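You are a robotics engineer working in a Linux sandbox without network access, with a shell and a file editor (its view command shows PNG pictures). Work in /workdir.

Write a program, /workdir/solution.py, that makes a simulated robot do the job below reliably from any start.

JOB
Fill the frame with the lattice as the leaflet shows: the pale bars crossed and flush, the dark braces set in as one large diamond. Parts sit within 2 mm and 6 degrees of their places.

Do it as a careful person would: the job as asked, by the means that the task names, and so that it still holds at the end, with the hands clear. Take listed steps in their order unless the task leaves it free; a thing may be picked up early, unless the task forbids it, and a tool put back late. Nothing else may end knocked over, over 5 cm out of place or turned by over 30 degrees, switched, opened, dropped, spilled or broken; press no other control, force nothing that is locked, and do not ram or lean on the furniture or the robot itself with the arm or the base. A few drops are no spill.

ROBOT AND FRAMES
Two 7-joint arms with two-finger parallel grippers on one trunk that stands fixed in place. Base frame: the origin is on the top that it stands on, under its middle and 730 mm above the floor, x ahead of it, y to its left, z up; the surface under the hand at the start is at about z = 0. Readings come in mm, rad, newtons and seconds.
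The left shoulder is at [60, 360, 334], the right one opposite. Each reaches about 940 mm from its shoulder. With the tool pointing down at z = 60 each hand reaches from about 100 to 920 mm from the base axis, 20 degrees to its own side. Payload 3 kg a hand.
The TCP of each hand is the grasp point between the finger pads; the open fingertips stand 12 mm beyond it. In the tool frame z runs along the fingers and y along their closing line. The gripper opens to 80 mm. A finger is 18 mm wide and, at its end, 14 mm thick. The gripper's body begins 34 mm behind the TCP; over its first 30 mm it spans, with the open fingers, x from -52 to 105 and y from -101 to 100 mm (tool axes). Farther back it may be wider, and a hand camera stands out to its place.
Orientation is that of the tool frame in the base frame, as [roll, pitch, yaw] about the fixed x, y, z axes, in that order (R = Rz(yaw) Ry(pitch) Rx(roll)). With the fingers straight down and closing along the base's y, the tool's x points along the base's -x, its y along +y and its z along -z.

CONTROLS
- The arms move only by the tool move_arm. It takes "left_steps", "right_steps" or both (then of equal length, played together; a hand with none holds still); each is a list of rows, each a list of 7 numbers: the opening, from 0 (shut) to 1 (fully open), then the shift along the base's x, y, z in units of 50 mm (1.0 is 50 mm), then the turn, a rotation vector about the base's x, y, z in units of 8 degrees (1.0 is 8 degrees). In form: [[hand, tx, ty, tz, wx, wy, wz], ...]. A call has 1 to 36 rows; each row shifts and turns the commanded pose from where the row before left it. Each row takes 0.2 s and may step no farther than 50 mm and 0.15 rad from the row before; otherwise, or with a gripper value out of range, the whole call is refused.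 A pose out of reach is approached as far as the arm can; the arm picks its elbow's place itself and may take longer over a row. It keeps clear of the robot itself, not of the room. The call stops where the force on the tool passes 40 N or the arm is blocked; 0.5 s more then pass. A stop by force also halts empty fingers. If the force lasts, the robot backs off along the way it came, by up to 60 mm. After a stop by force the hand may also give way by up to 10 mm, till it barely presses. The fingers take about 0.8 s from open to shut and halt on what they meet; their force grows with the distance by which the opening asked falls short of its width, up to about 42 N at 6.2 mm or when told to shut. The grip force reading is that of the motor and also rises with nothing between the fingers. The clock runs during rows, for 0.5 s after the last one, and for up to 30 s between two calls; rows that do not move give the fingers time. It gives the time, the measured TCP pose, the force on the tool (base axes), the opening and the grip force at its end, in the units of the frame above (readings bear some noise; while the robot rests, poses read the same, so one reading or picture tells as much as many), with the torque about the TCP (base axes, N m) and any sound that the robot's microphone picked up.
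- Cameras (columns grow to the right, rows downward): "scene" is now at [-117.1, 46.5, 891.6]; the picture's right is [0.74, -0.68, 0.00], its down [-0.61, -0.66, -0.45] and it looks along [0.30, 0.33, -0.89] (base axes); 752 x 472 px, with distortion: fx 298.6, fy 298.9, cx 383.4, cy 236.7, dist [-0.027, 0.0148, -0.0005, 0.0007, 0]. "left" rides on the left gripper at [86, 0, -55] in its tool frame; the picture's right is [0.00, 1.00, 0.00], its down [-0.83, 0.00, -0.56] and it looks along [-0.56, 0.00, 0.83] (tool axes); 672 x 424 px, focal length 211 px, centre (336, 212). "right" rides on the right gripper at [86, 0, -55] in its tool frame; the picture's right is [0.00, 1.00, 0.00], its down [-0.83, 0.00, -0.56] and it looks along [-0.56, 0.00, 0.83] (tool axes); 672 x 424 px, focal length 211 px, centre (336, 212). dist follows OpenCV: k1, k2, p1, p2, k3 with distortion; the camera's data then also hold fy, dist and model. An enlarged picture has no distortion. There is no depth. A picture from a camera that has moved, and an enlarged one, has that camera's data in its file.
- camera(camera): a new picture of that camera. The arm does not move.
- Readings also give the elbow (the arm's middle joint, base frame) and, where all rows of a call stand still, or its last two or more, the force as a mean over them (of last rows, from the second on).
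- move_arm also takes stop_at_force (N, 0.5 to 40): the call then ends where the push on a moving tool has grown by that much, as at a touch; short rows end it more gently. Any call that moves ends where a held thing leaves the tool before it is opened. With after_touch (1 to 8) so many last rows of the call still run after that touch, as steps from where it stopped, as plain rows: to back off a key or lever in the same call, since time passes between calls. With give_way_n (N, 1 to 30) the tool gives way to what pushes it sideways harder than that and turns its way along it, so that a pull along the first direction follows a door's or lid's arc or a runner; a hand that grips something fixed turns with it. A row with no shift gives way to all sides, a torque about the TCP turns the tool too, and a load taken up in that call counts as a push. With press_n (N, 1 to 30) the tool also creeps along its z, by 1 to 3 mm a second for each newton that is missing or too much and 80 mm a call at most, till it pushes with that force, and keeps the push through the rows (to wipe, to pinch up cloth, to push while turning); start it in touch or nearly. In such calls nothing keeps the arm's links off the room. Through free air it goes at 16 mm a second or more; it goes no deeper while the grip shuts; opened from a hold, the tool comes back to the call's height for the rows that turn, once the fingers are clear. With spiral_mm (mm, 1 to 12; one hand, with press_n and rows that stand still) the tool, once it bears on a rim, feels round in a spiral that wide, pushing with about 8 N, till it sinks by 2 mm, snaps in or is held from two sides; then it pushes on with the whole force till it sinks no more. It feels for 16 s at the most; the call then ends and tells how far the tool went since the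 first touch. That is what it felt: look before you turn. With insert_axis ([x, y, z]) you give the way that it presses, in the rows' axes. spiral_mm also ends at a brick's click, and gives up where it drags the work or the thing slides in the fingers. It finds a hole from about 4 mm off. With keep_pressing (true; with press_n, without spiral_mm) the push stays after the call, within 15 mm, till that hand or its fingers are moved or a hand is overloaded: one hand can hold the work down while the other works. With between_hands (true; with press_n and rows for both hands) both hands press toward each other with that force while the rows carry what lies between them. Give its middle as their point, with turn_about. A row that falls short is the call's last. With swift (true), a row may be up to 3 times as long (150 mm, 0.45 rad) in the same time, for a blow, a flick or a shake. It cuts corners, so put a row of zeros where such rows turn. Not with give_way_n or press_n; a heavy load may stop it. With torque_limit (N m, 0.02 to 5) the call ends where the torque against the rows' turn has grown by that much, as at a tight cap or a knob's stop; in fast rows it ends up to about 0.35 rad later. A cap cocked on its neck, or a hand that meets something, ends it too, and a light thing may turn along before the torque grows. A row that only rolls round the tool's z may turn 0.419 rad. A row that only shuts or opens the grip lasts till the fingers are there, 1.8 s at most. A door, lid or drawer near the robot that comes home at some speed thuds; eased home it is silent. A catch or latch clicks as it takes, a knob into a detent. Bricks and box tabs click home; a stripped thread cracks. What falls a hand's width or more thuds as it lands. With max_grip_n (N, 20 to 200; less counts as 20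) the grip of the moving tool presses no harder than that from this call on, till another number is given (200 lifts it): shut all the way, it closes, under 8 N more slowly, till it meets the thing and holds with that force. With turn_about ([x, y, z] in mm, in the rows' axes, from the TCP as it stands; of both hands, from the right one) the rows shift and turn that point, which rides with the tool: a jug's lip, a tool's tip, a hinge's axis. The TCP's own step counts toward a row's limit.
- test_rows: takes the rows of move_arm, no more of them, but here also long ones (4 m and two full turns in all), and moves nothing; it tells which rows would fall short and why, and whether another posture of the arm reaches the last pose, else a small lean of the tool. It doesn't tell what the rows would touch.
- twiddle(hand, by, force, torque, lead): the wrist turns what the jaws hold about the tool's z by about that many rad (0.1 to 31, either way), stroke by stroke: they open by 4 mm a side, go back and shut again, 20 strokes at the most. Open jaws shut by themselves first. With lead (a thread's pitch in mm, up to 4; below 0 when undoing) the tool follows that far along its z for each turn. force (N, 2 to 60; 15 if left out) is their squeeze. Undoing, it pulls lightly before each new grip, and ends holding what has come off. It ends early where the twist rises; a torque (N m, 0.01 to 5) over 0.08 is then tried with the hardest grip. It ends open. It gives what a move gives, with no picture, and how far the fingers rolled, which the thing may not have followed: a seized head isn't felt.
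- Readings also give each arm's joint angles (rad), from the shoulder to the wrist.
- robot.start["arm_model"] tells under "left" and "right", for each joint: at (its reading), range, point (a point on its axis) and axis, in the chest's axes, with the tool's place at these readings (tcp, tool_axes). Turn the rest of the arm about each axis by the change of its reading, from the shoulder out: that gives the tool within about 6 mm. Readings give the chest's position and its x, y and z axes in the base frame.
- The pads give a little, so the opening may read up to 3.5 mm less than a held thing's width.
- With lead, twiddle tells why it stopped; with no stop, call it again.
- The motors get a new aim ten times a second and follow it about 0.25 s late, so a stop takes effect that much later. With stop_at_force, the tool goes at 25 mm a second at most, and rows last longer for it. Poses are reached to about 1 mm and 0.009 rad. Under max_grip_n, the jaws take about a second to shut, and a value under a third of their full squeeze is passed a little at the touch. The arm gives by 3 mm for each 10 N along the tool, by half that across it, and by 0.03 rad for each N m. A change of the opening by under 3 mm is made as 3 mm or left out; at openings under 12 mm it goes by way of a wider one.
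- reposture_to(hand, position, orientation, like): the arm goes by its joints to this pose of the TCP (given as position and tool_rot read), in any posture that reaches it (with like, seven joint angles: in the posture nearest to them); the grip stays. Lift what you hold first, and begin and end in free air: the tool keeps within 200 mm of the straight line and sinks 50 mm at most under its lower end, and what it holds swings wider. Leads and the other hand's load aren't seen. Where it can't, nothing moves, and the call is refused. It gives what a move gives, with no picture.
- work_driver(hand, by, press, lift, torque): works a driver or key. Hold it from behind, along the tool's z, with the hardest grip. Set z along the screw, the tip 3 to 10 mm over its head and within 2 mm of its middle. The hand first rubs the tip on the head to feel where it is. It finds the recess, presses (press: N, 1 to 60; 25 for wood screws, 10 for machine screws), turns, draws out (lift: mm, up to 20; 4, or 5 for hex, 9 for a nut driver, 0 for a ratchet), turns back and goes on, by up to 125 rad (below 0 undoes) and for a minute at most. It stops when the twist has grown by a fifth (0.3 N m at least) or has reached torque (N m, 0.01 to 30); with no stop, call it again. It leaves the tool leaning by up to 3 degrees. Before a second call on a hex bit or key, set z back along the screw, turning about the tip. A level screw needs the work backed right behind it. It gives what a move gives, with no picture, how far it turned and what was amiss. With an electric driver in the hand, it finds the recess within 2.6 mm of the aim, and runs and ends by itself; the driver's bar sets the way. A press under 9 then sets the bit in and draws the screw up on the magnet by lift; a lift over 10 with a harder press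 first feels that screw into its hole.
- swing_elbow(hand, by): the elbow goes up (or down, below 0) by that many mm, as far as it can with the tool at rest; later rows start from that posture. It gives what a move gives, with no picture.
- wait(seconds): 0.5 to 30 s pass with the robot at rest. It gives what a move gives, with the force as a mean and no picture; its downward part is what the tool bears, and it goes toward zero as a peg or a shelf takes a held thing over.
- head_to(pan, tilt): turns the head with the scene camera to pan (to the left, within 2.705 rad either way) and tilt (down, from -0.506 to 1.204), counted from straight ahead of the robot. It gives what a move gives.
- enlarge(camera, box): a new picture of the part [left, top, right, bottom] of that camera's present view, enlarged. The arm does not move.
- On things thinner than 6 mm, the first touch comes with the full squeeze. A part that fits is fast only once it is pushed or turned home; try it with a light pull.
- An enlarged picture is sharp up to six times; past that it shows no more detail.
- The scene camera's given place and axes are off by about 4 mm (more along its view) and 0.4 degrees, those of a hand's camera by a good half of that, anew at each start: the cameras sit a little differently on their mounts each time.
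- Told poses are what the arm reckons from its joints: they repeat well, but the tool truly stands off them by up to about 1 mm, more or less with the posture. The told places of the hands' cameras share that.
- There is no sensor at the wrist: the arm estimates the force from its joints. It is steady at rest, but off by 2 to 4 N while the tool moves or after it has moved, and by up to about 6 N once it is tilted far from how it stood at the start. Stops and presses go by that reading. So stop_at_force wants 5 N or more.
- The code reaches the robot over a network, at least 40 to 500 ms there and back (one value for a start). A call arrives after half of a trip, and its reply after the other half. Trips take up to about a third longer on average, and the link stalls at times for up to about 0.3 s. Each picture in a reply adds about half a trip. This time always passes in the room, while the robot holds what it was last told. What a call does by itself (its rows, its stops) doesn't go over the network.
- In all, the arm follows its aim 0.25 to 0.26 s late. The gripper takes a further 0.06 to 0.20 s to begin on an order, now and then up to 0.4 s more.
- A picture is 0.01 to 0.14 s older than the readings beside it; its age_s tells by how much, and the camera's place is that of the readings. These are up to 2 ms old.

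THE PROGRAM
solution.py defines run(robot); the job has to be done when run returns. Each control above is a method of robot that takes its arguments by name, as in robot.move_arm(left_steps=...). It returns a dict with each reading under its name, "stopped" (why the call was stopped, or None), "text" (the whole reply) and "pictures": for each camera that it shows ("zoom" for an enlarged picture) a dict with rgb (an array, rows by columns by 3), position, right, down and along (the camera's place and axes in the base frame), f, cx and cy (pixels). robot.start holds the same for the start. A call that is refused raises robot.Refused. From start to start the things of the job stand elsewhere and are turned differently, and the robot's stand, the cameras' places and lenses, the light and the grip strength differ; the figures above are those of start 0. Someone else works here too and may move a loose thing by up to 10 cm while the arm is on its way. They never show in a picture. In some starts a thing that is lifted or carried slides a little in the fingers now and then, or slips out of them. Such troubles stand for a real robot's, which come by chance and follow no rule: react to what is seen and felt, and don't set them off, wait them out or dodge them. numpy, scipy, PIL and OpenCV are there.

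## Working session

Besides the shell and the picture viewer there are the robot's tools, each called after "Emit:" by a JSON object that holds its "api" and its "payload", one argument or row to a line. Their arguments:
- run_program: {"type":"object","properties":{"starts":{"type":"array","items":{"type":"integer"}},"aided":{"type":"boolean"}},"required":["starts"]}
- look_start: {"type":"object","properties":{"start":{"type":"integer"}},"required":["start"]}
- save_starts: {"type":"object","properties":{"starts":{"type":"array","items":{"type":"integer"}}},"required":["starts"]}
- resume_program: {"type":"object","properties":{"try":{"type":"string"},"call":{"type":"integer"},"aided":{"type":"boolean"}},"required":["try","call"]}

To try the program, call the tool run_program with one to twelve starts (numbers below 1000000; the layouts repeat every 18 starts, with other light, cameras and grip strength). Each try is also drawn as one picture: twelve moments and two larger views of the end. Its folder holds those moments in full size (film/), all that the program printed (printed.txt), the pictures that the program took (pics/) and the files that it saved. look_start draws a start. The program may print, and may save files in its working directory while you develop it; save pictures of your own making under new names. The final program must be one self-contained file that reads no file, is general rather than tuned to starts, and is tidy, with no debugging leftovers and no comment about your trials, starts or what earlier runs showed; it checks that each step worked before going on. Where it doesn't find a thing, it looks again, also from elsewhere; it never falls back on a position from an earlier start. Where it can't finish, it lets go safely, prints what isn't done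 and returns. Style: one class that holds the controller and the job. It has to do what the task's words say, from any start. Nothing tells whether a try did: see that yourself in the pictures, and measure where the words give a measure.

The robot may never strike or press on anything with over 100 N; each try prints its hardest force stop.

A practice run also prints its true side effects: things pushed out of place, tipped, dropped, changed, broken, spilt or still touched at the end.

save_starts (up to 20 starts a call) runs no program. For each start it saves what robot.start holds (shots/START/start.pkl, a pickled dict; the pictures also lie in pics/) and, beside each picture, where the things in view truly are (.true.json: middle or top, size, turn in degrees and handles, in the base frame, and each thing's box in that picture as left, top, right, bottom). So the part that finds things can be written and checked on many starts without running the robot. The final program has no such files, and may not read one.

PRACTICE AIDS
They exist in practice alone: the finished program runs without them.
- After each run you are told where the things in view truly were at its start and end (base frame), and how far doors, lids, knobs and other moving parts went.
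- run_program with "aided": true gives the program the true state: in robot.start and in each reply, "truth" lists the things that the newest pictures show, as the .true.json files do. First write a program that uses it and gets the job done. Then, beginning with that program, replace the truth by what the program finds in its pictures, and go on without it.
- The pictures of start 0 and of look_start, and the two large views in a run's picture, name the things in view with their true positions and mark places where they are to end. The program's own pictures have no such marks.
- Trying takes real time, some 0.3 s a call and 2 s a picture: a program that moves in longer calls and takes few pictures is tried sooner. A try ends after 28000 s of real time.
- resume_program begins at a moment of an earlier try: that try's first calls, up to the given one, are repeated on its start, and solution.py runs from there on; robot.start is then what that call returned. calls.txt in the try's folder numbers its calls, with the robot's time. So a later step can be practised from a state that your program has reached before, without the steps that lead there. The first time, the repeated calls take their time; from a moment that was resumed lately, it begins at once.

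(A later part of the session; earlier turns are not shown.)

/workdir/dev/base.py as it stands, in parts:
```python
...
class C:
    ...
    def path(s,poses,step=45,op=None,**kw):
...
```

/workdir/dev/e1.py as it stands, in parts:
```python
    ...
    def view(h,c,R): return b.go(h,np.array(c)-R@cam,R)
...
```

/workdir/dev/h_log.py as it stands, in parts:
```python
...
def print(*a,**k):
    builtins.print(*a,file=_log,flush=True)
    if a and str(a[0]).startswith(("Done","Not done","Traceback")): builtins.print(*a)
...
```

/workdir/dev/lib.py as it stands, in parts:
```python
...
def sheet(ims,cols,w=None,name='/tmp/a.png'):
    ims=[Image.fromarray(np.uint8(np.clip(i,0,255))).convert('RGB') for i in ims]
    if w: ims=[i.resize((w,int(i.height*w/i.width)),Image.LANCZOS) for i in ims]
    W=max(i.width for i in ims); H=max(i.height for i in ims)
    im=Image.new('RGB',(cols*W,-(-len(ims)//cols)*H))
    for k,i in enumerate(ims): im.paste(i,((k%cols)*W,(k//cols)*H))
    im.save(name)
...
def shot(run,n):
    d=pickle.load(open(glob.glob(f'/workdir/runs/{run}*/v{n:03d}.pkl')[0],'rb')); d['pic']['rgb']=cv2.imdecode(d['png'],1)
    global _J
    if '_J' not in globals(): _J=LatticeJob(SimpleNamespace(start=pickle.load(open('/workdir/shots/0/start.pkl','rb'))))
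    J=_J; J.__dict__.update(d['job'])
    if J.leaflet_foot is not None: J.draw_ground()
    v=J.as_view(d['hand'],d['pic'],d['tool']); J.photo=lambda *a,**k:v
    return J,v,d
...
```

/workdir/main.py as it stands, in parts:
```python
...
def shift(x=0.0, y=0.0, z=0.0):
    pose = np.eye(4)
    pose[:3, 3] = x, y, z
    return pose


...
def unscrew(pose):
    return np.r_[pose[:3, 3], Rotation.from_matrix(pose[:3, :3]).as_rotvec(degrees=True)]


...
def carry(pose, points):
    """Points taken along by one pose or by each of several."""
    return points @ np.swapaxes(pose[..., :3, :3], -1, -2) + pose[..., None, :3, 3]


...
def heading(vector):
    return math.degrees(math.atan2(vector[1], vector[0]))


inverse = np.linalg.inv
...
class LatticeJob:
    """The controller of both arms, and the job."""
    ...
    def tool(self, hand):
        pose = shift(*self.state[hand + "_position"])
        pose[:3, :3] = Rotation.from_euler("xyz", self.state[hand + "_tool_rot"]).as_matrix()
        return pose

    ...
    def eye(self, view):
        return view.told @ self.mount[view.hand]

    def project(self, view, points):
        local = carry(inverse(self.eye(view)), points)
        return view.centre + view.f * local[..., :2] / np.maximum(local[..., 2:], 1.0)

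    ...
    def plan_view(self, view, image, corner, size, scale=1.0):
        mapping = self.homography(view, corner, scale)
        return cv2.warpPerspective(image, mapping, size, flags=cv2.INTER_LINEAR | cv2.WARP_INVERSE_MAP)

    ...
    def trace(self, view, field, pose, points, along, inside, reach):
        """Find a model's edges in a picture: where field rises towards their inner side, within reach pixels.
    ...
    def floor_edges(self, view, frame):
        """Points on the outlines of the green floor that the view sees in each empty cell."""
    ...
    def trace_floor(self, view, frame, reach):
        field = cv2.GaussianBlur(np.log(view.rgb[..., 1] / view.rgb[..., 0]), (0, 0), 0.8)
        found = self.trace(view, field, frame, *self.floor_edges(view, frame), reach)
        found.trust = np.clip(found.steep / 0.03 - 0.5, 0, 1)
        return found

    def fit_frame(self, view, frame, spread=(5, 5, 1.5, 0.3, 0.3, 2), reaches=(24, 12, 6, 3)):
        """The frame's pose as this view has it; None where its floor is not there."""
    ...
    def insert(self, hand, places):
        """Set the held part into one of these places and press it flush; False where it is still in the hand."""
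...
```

View /workdir/start0/pics/000_scene.png

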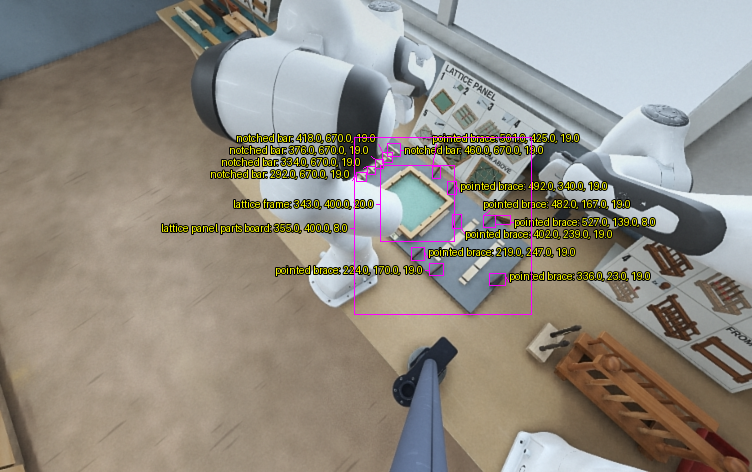

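```bash
cd /workdir; ls runs/018_start12 | head -30; cat runs/018_start12/log.txt | cut -c1-170 | head -150
```

```text
calls.txt
film
film.png
log.txt
pics
printed.txt
solution.py
v001.pkl
v002.pkl
v003.pkl
v004.pkl
v005.pkl
v006.pkl
v007.pkl
v008.pkl
v009.pkl
v010.pkl
v011.pkl
v012.pkl
v013.pkl
v014.pkl
v015.pkl
v016.pkl
v017.pkl
v018.pkl
v019.pkl
v020.pkl
v021.pkl
v022.pkl
v023.pkl
  95 #16 survey (6 8) [343.3 -100.0 0.0 0.0 0.0 -0.2]
  95 #16 plan (left bar [502.3 227.0 19.0 0.0 -0.0 78.0] 125 0.31)
 105 #17 look bar [0.9 0.9 0.0 -0.0 -0.0 -0.2] 0.89
 116 #18 measure [-0.6 0.5 -0.0 -0.0 -0.0 0.0] [0.5 -0.0 0.1 0.0 -0.1 -0.0] 0.87
 116 #18    truth-held ([0.3 -1.2 -0.5] 90.00 0)
 119 #18    stop left stopped in row 5 (left hand): the force on the tool changed  [0.1 -0.1 5.9] (-1.20 1.10 2.00)
 119 #18 insert 5.85 [-0.1 0.1 -5.9 0.0 -0.0 0.1] (-1.20 1.10 2.00)
 121 #19 measure [-0.5 0.6 -0.0 -0.0 -0.0 -0.0] [1.8 -0.1 0.1 0.0 -0.1 -0.1] 0.89
 121 #19    truth-held ([0.0 -2.5 2.4] 90.00 5)
 124 #19    stop left stopped in row 5 (left hand): the force on the tool changed  [0.3 -0.2 5.9] (-0.60 -1.00 2.40)
 124 #19 insert 5.88 [-0.2 0.3 -5.9 -0.1 0.1 0.1] (-0.60 -1.00 2.40)
 126 #20 measure [-0.8 0.3 -0.0 -0.0 0.0 0.0] [1.3 0.1 -0.1 -0.0 0.1 -0.1] 0.89
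 126 #20    truth-held ([0.3 -2.0 2.7] 90.00 5)
 129 #20    stop left stopped in row 5 (left hand): the force on the tool changed  [-0.2 -0.4 5.5] (-1.00 1.20 3.20)
 129 #20 insert 5.46 [-0.4 -0.2 -5.5 -0.1 0.1 -0.1] (-1.00 1.20 3.20)
 139 #20    stop left stopped in row 4 (left hand): the force on the tool changed  [0.5 -0.4 3.1] (0.10 0.60 2.10)
 142 #20 set_down left [368.7 50.0 19.0]
 142 #20 plan (left bar [368.7 50.0 19.0 0.0 -0.0 -0.0] 125 0.31)
 145 #21 look bar [0.2 0.0 0.0 -0.0 -0.0 -0.3] 0.92
 156 #22 measure [-1.1 0.4 -0.0 -0.0 -0.0 0.2] [0.6 -0.0 0.1 0.0 -0.1 0.2] 0.83
 156 #22    truth-held ([-0.5 -1.4 -0.3] 90.00 0)
 158 #22 insert 0.00 [0.7 0.1 -0.4 -0.0 0.1 -0.1] (0.40 -0.20 2.30)
 165 #22 press -0.57 14.90
 166 #22 plan (right bar [292.0 170.0 19.0 0.0 0.0 89.9] 10 0.62)
 181 #23 look bar [-0.4 -0.4 -0.0 0.0 0.0 -0.0] 0.87
 192 #24 measure [-0.7 -0.7 0.3 0.0 -0.1 0.0] [0.2 -0.2 0.0 0.0 0.0 0.2] 0.53
 192 #24    truth-held ([-0.2 0.7 0.1] -90.00 0)
 194 #24 insert 0.00 [0.1 -0.0 0.3 -0.0 -0.2 -0.2] (0.90 -1.70 0.90)
 201 #24 press -0.94 21.10
 202 #24 plan (right bar [190.2 106.4 17.7 -5.8 2.6 133.1] 370 0.87)
 205 #25 look bar [-1.8 -0.4 0.0 0.0 0.0 0.1] 0.75
 215 #26 measure [-0.3 -0.7 0.2 0.0 -0.1 -0.1] [1.7 -0.4 0.1 0.0 0.1 0.2] 0.89
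 215 #26    truth-held ([-0.4 0.3 0.1] 90.00 1)
 218 #26 insert 0.00 [-0.4 -0.1 -0.2 -0.1 0.3 0.1] (-0.60 0.40 3.30)
 224 #26 press -1.02 23.70
 226 #26 plan (left bar [460.3 169.6 19.0 -127.3 -127.3 -0.0] 125 0.34)
 240 #27 look bar [1.5 -0.7 -0.0 -0.0 0.0 0.1] 0.99
 251 #28 measure [-0.1 -0.1 0.2 -0.0 0.3 -0.3] [0.3 0.1 0.1 -0.0 -0.1 0.1] 0.91
 251 #28    truth-held ([-1.3 -0.1 -0.6] 180.00 180)
 254 #28    stop left stopped in row 5 (left hand): the force on the tool changed  [0.8 0.3 8.5] (1.10 0.50 1.30)
 254 #28 insert 8.50 [0.7 -0.3 -8.5 -0.1 -0.2 -0.0] (1.10 0.50 1.30)
 256 #29 measure [-0.7 -0.1 0.1 0.0 0.3 -0.3] [0.5 0.2 0.1 -0.0 -0.1 0.0] 0.96
 256 #29    truth-held ([-2.0 -0.5 1.4] 179.00 177)
 259 #29    stop left stopped in row 5 (left hand): the force on the tool changed  [0.2 -0.0 8.9] (0.20 1.10 3.00)
 259 #29 insert 8.85 [0.2 0.0 -8.9 -0.0 -0.3 -0.1] (0.20 1.10 3.00)
 261 #30 measure [-0.6 0.1 0.0 0.0 0.3 -0.3] [0.6 0.1 0.1 -0.0 -0.1 0.0] 0.97
 261 #30    truth-held ([-1.3 -0.4 1.3] 180.00 177)
 264 #30    stop left stopped in row 5 (left hand): the force on the tool changed  [0.1 -0.2 8.7] (0.10 -0.10 2.20)
 264 #30 insert 8.65 [0.0 0.2 -8.7 0.1 0.1 -0.1] (0.10 -0.10 2.20)
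 274 #30    stop left stopped in row 4 (left hand): the force on the tool changed  [0.1 -0.7 3.1] (-1.00 -0.70 3.70)
 277 #30 set_down left [217.8 -274.6 19.0]
 277 #30 plan (left bar [217.8 -274.6 19.0 -127.3 -127.3 0.0] 125 0.24)
 279 #31 look bar [0.6 -0.2 -0.0 -0.0 0.0 -0.0] 0.97
 290 #32 measure [-0.6 0.1 0.2 -0.0 0.3 -0.3] [-0.1 0.0 0.1 0.0 -0.1 0.3] 0.84
 290 #32    truth-held ([-1.3 0.3 -0.2] 180.00 180)
 293 #32    stop left stopped in row 5 (left hand): the force on the tool changed  [0.7 0.3 8.9] (0.90 -0.50 2.80)
 293 #32 insert 8.94 [0.6 -0.3 -8.9 -0.1 0.3 -0.1] (0.90 -0.50 2.80)
 295 #33 measure [-0.7 0.2 0.1 0.0 0.3 -0.3] [0.7 0.1 0.1 -0.0 -0.1 0.1] 0.94
 295 #33    truth-held ([-2.3 -0.4 1.0] 179.00 176)
 298 #33    stop left stopped in row 5 (left hand): the force on the tool changed  [0.6 -0.2 8.9] (-0.20 -0.10 2.80)
 298 #33 insert 8.89 [0.6 0.2 -8.9 0.1 -0.2 -0.2] (-0.20 -0.10 2.80)
 300 #34 measure [-0.6 0.2 0.1 0.0 0.3 -0.3] [0.9 -0.0 0.1 0.0 -0.1 0.2] 0.87
 300 #34    truth-held ([-1.3 0.0 0.7] 179.00 177)
 303 #34    stop left stopped in row 5 (left hand): the force on the tool changed  [1.1 0.1 9.0] (-0.10 0.70 2.20)
 303 #34 insert 9.01 [1.1 -0.1 -9.0 -0.1 -0.1 0.1] (-0.10 0.70 2.20)
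 312 #34    stop left stopped in row 4 (left hand): the force on the tool changed  [0.5 -0.7 3.4] (1.30 0.40 3.50)
 315 #34 set_down left [217.8 -274.6 19.0]
 315 #34 plan (left bar [217.8 -274.6 19.0 -127.3 -127.3 0.0] 125 0.24)
 317 #35 look bar [0.2 0.2 -0.0 -0.0 0.0 0.1] 0.96
 328 #36 measure [-0.6 0.2 0.1 0.0 0.3 -0.3] [-0.2 0.0 0.1 -0.0 -0.0 0.2] 0.79
 328 #36    truth-held ([-1.0 -0.0 -0.6] 180.00 180)
 331 #36    stop left stopped in row 5 (left hand): the force on the tool changed  [0.7 -0.1 9.3] (0.60 -0.50 1.60)
 331 #36 insert 9.33 [0.7 0.0 -9.3 0.1 -0.2 -0.1] (0.60 -0.50 1.60)
 333 #37 measure [-0.8 0.2 0.4 0.0 0.3 -0.3] [0.5 0.4 0.1 -0.0 -0.1 0.0] 0.98
 333 #37    truth-held ([-1.3 -0.3 0.6] 179.00 177)
 336 #37    stop left stopped in row 5 (left hand): the force on the tool changed  [1.4 -0.1 8.8] (0.50 0.90 1.90)
 336 #37 insert 8.83 [1.3 0.1 -8.8 -0.1 0.2 -0.1] (0.50 0.90 1.90)
 338 #38 measure [-0.6 0.3 0.2 -0.0 0.3 -0.4] [0.8 0.4 0.1 -0.0 -0.1 0.1] 0.98
 338 #38    truth-held ([-1.8 -0.9 0.8] 180.00 177)
 341 #38    stop left stopped in row 5 (left hand): the force on the tool changed  [1.0 0.0 9.0] (-0.20 2.20 1.80)
 341 #38 insert 9.04 [1.0 -0.1 -9.0 0.0 0.1 0.1] (-0.20 2.20 1.80)
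 351 #38    stop left stopped in row 4 (left hand): the force on the tool changed  [-0.2 -1.0 3.4] (1.00 1.20 1.70)
 354 #38 set_down left [217.8 -274.6 19.0]
 354 #38 plan (left bar [217.8 -274.6 19.0 -127.3 -127.3 0.0] 125 0.24)
 356 #39 look bar [-0.4 -0.2 -0.0 0.0 0.0 0.0] 0.95
 367 #40 measure [-0.7 0.5 0.2 0.0 0.3 -0.4] [-0.5 0.4 0.1 -0.0 -0.1 0.2] 0.91
 367 #40    truth-held ([-1.0 0.2 -0.8] 180.00 180)
 370 #40    stop left stopped in row 4 (left hand): the force on the tool changed  [0.1 0.5 14.2] (1.70 -0.40 1.10)
 370 #40 insert 14.18 [-0.1 -0.5 -14.2 0.2 0.2 0.3] (1.70 -0.40 1.10)
 372 #41 measure [-0.8 0.2 0.0 0.0 0.3 -0.4] [0.5 0.4 0.1 -0.0 -0.1 0.0] 0.98
 372 #41    truth-held ([-1.1 -0.4 0.7] 179.00 178)
 375 #41    stop left stopped in row 5 (left hand): the force on the tool changed  [0.3 -0.2 9.3] (0.40 0.80 3.20)
 375 #41 insert 9.33 [0.3 0.2 -9.3 0.1 -0.1 -0.2] (0.40 0.80 3.20)
 377 #42 measure [-0.7 0.6 0.3 -0.0 0.3 -0.2] [0.8 0.1 0.1 -0.0 -0.1 0.1] 0.94
 377 #42    truth-held ([-1.6 0.2 0.9] 179.00 177)
 380 #42    stop left stopped in row 5 (left hand): the force on the tool changed  [0.6 -0.5 9.1] (-1.10 0.90 4.20)
 380 #42 insert 9.09 [0.5 0.5 -9.1 0.0 0.2 -0.0] (-1.10 0.90 4.20)
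 390 #42    stop left stopped in row 5 (left hand): the force on the tool changed  [0.8 -0.1 3.3] (0.60 2.50 2.70)
 393 #42 set_down left [217.8 -274.6 19.0]
 393 #42 plan (left bar [217.8 -274.6 19.0 -127.3 -127.3 0.0] 125 0.24)
 395 #43 look bar [-0.0 0.3 -0.0 -0.0 0.0 0.4] 0.98
 406 #44 measure [-0.7 0.5 0.2 0.0 0.3 -0.3] [-0.2 0.2 0.1 -0.0 -0.0 0.4] 0.83
 406 #44    truth-held ([-1.0 0.2 -1.0] 180.00 180)
 409 #44 insert 0.00 [0.7 0.0 -1.1 0.1 0.3 -0.2] (2.40 2.20 5.30)
 415 #44 press -0.40 17.10
 417 #44 plan (right bar [418.2 169.7 19.0 -127.3 -127.3 -0.0] 10 0.34)
 432 #45 look bar [-0.1 -0.1 -0.0 0.0 -0.0 0.1] 0.99
 444 #46 measure [-0.2 -0.4 0.4 -0.1 0.1 -0.3] [-1.3 0.0 0.1 0.0 0.1 0.0] 0.90
 444 #46    truth-held ([-1.3 -0.3 -0.8] 0.00 180)
 447 #46    stop right stopped in row 4 (right hand): the force on the tool changed [-0.1 0.2 9.1] (0.60 -1.40 2.40)
 447 #46 insert 9.10 [-0.1 -0.2 -9.1 0.1 -0.5 0.2] (0.60 -1.40 2.40)
 449 #47 measure [0.0 -0.5 0.4 -0.1 0.1 -0.3] [-0.0 0.0 -0.0 -0.0 -0.0 0.1] 0.87
 449 #47    truth-held ([-0.6 0.1 0.8] 0.00 177)
 452 #47 insert 0.00 [-0.0 -0.4 -0.5 -0.0 0.2 0.0] (-1.30 -2.00 4.60)
 458 #47 press -0.58 17.30
 459 #47 plan (right bar [376.1 169.8 19.0 -127.3 -127.3 -0.0] 10 0.44)
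 464 #48 look bar [-0.2 -0.3 -0.0 0.0 -0.0 -0.1] 0.98
 475 #49 measure [0.2 -0.1 0.4 -0.1 0.0 -0.3] [-0.9 -0.0 0.0 0.0 0.0 -0.0] 0.99
 475 #49    truth-held ([-0.8 0.3 -0.6] 0.00 180)
 478 #49 insert 0.00 [0.0 -0.0 -0.1 0.1 0.1 0.1] (-0.20 -0.10 2.00)
 484 #49 press -1.00 18.70
 486 #49 plan (left brace [331.4 -248.8 19.0 0.0 0.0 1.2] 56 0.01)
 500 #49    stop left stopped in row 23 (left hand): the force on the tool passed  [280.5 579.3 152.9] (-0.40 0.30 1.30)
Looking again: the left arm was held up on its way.
 526 #56 survey (0 8) [343.3 -100.0 0.0 0.0 0.0 -0.2]
 526 #56 plan (left brace [499.2 -170.3 19.0 0.0 -0.0 147.0] 56 0.02)
 547 #57 look brace [0.3 -0.4 -0.0 0.0 -0.0 -1.0] 0.94
 556 #58 measure [-1.0 0.9 0.5 -0.3 -0.0 -0.4] [0.2 0.1 -0.0 0.0 0.0 0.0] 0.91
 556 #58    truth-held ([0.2 -0.1 -0.5] 135.00 0)
 559 #58 insert 0.00 [0.5 -0.2 -8.0 0.0 -0.2 0.1] (1.80 -1.40 2.20)
 565 #58 press -0.78 15.10
 567 #58 plan (left brace [331.1 -248.6 19.0 -0.0 -0.0 0.9] 0 0.04)
 571 #59 look brace [0.1 -0.3 -0.0 -0.0 0.0 -0.9] 0.94
 580 #60 measure [-1.0 0.1 -0.1 0.1 -0.1 -0.3] [-0.1 -0.0 -0.1 -0.0 -0.0 -0.0] 0.93
 580 #60    truth-held ([-0.2 0.7 -0.2] -45.00 0)
 583 #60 insert 0.00 [0.3 -0.1 -7.5 0.2 -0.1 -0.0] (-0.90 1.30 2.10)
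 589 #60 press -0.47 17.30
 591 #60 plan (left brace [246.9 -372.8 19.0 0.0 -0.0 31.9] 56 0.11)
 598 #60 REFUSED left [246.9 -372.8 77.0 -173.1 -49.5 -0.0]
 598 #60 plan (right brace [492.6 -421.8 19.0 0.0 -0.0 123.5] 0 0.25)
 610 #61 look brace [1.4 0.9 -0.0 -0.0 0.0 -1.1] 0.96
 621 #62 measure [-0.5 0.0 0.3 0.1 -0.1 -0.3] [0.8 0.0 -0.0 -0.0 -0.0 -0.0] 0.89
 621 #62    truth-held ([-1.1 -1.1 -0.2] 45.00 0)
 623 #62 insert 0.00 [-0.5 0.0 -7.9 0.0 -0.0 0.3] (-0.20 -0.80 1.10)
 629 #62 press -0.71 14.60
 631 #62 plan (left brace [478.5 -301.2 19.0 0.0 -0.0 151.5] 224 0.28)
 643 #62    stop left stopped in row 22 (left hand): the force on the tool passed  [180.3 718.6 201.2] (-5.50 -0.70 3.20)
Looking again: the left arm was held up on its way.
 673 #69 survey (0 5) [343.3 -100.0 0.0 0.0 0.0 -0.2]
 673 #69 plan (left brace [478.0 -301.4 19.0 0.0 0.0 150.7] 168 0.33)
```

```bash
cd /workdir; ls runs/018_start12/film runs/018_start12/pics | head -40; grep -n "passed" runs/018_start12/calls.txt | head; head -5 runs/018_start12/calls.txt | cut -c1-250
```

```text
runs/018_start12/film:
00_0s.png
01_40s.png
02_90s.png
03_136s.png
04_192s.png
05_270s.png
06_335s.png
07_458s.png
08_629s.png
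09_777s.png
10_910s.png
11_1039s.png

runs/018_start12/pics:
000_left.json
000_left.png
000_right.json
000_right.png
000_scene.json
000_scene.png
009_right.json
009_right.png
016_zoom.json
016_zoom.png
019_zoom.json
019_zoom.png
023_zoom.json
023_zoom.png
026_zoom.json
026_zoom.png
033_zoom.json
033_zoom.png
036_zoom.json
036_zoom.png
040_zoom.json
040_zoom.png
043_zoom.json
043_zoom.png
048_zoom.json
1 1.5 s move_arm
2 5.2 s reposture_to
3 6.8 s move_arm
4 8.7 s reposture_to
5 8.8 s test_rows
```

View /workdir/runs/018_start12/film.png

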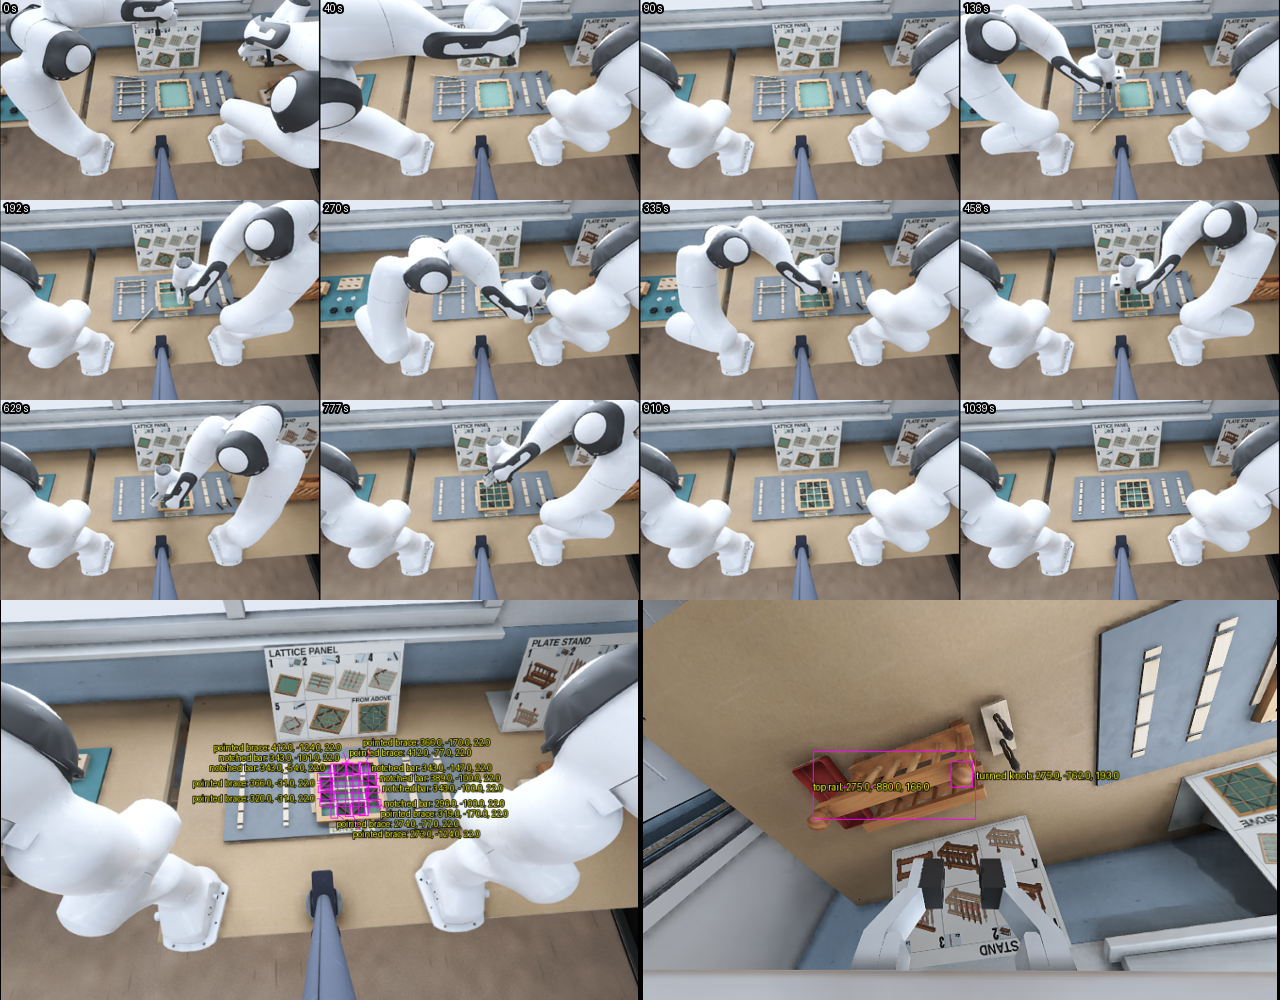

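```bash
cd /workdir; cat dev/v_end.py; cat > /tmp/t1.py <<'E'
import sys; sys.path.insert(0,'/workdir/dev')
from lib import *
J,v,d=shot('018',28)
print(v.rgb.shape,v.f)
fr=J.fit_frame(v,J.frame,(3, 3, 0.7, 0.15, 0.15, 1), (30, 15, 8, 4))
ims=[v.rgb]
pv=J.plan_view(v,v.rgb,fr@shift(-110,-60,30),(1100,600),0.2)
sheet([v.rgb,pv],1,w=1100)
E
python3 /tmp/t1.py
```

```text
exec(open('/workdir/dev/lib.py').read())
ims=[]
for n in map(int,sys.argv[2:]):
    J,v,d=shot(sys.argv[1],n); h=J.held[v.hand]; f,seat,sh=J.measure(v.hand)[:3]
    K=5; im=np.uint8(cv2.resize(v.rgb,None,fx=K,fy=K,interpolation=cv2.INTER_CUBIC).clip(0,255))
    def line(P,c,closed=True): cv2.polylines(im,[np.int32((J.project(v,P)+.5)*K*16)],closed,c,1,cv2.LINE_AA,4)
    P=v.tool@seat; e=np.sign(seat[0,0])*95.5
    line(carry(P,np.array([[e,-2.5,8],[e,2.5,8],[e,2.5,-8],[e,-2.5,-8]])),(255,0,0))
    for a in (0,90,180,270):
        for k in (-1,0,1):
            S=carry(f@turn(z=a),np.array([[90,-10+k*PITCH,30],[90,-3.3+k*PITCH,30],[96.2,-3.3+k*PITCH,30],[96.2,3.3+k*PITCH,30],[90,3.3+k*PITCH,30],[90,10+k*PITCH,30]]))
            if carry(inverse(J.eye(v)),S)[:,2].min()>20: line(S,(0,0,255),False)
    u,w=(J.project(v,carry(P,np.array([[e,0,0]])))[0]*K).astype(int)
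    ims.append(im[w-170:w+130,u-170:u+170])
sheet(ims,4)
(424, 672, 3) 340.9
```

View /tmp/a.png

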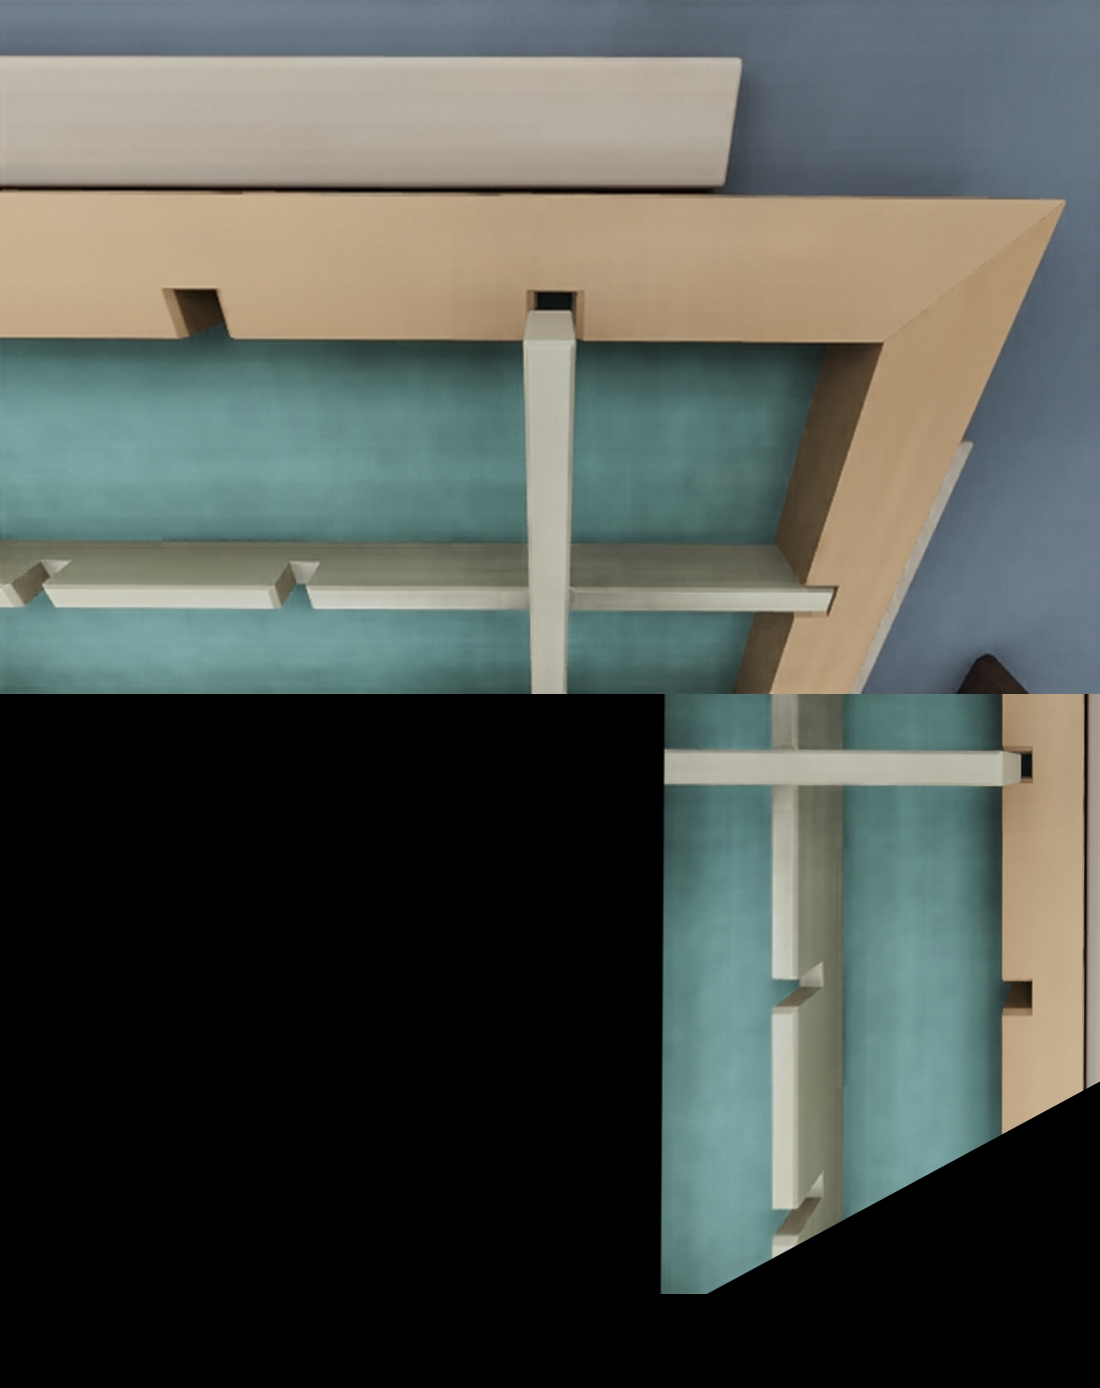

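```bash
cd /workdir
cat > /tmp/t2.py <<'E'
import sys; sys.path.insert(0,'/workdir/dev')
from lib import *
import main
log=open('/workdir/runs/018_start12/log.txt').read()
ns=[int(x) for x in re.findall(r'#(\d+) measure',log)]
def lin(J,view):
    r,g,b=cv2.split(cv2.GaussianBlur(view.rgb,(0,0),0.8)); f=g-r
    return f/np.percentile(f,90)
def tf(self,view,frame,reach):
    found=self.trace(view,lin(self,view),frame,*self.floor_edges(view,frame),reach); found.trust=np.clip(found.steep/0.05-0.5,0,1); return found
old=LatticeJob.trace_floor
for n in ns[::2]:
    J,v,d=shot('018',n); out=[]
    for T in (old,tf):
        LatticeJob.trace_floor=T
        f=J.fit_frame(v,J.frame,(3, 3, 0.7, 0.15, 0.15, 1), (30, 15, 8, 4))
        t=J.trace_floor(v,f,4); P=carry(f,t.points); miss=np.sum(J.project(v,P)*t.normal,axis=1)-t.place
        sc=v.f/carry(inverse(J.eye(v)),P)[:,2]; top=t.points[:,2]>20; rim=np.abs(t.points[:,:2]).max(axis=1)>89
        ok=t.trust>0.5
        out+=[unscrew(inverse(J.frame)@f).round(1),np.array([np.median((miss/sc)[ok&m]) if (ok&m).sum()>3 else np.nan for m in (top&rim,~top&rim,top&~rim,~top&~rim)]).round(2)]
    print(n,v.hand[0],int(heading(v.tool[:2,0])),*out)
E
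python3 /tmp/t2.py
```

```text
18 l 89 [-0.6  0.5 -0.  -0.  -0.   0. ] [-0. -0. nan nan] [-0.6  0.6 -0.  -0.  -0.   0. ] [-0.    0.01   nan   nan]
20 l 90 [-0.8  0.3 -0.  -0.   0.   0. ] [-0.  0. nan nan] [-0.7  0.5 -0.  -0.   0.   0. ] [-0.  0. nan nan]
24 r -90 [-0.7 -0.7  0.3  0.  -0.1  0. ] [0.01 0.01 0.08 0.13] [-0.7 -0.8  0.4 -0.  -0.2 -0. ] [0.01 0.01 0.03  nan]
28 l 0 [-0.1 -0.1  0.2 -0.   0.3 -0.3] [ 0.02 -0.01  0.09  0.17] [ 0.  -0.1  0.3 -0.   0.3 -0.2] [0.02 0.   0.09 0.23]
30 l 0 [-0.6  0.1  0.   0.   0.3 -0.3] [ 0.02 -0.01  0.1   0.19] [-0.4  0.1  0.1  0.   0.3 -0.3] [ 0.02 -0.    0.1   0.22]
33 l 0 [-0.7  0.2  0.1  0.   0.3 -0.3] [ 0.03 -0.    0.09  0.19] [-0.5  0.2  0.2  0.   0.3 -0.3] [0.03 0.   0.1  0.24]
36 l 0 [-0.6  0.2  0.1  0.   0.3 -0.3] [ 0.02 -0.01  0.08  0.17] [-0.5  0.3  0.2  0.   0.3 -0.3] [ 0.02 -0.02  0.09  0.21]
38 l 0 [-0.6  0.3  0.2 -0.   0.3 -0.4] [ 0.03 -0.    0.1   0.21] [-0.4  0.3  0.3 -0.   0.3 -0.3] [ 0.03 -0.01  0.1   0.28]
41 l 0 [-0.8  0.2  0.   0.   0.3 -0.4] [0.02 0.   0.09 0.19] [-0.7  0.2  0.2 -0.   0.3 -0.3] [ 0.02 -0.01  0.1   0.24]
44 l 0 [-0.7  0.5  0.2  0.   0.3 -0.3] [0.02 0.01 0.1  0.24] [-0.5  0.5  0.3 -0.   0.3 -0.3] [ 0.02 -0.01  0.1   0.28]
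47 r 0 [ 0.  -0.5  0.4 -0.1  0.1 -0.3] [0.01 0.04 0.17 0.15] [ 0.1 -0.4  0.4 -0.   0.1 -0.3] [0.01 0.03 0.14 0.23]
58 l 134 [-1.   0.9  0.5 -0.3 -0.  -0.4] [  nan -0.08  0.04  0.03] [-1.   1.   0.5 -0.2  0.  -0.4] [  nan -0.02  0.07  0.09]
62 r -135 [-0.5  0.   0.3  0.1 -0.1 -0.3] [  nan -0.09  0.01  0.02] [-0.6 -0.   0.4  0.  -0.1 -0.3] [  nan -0.05  0.02  0.08]
80 r -135 [-0.9  0.   0.3 -0.  -0.2 -0.1] [  nan -0.   -0.05 -0.02] [-0.9 -0.   0.3 -0.1 -0.1 -0.1] [  nan -0.   -0.03  0.01]
91 r 134 [-0.3  0.1  0.2  0.1 -0.  -0. ] [  nan  0.   -0.15 -0.04] [-0.3  0.   0.2  0.1 -0.  -0. ] [  nan  0.01 -0.09 -0.  ]
```

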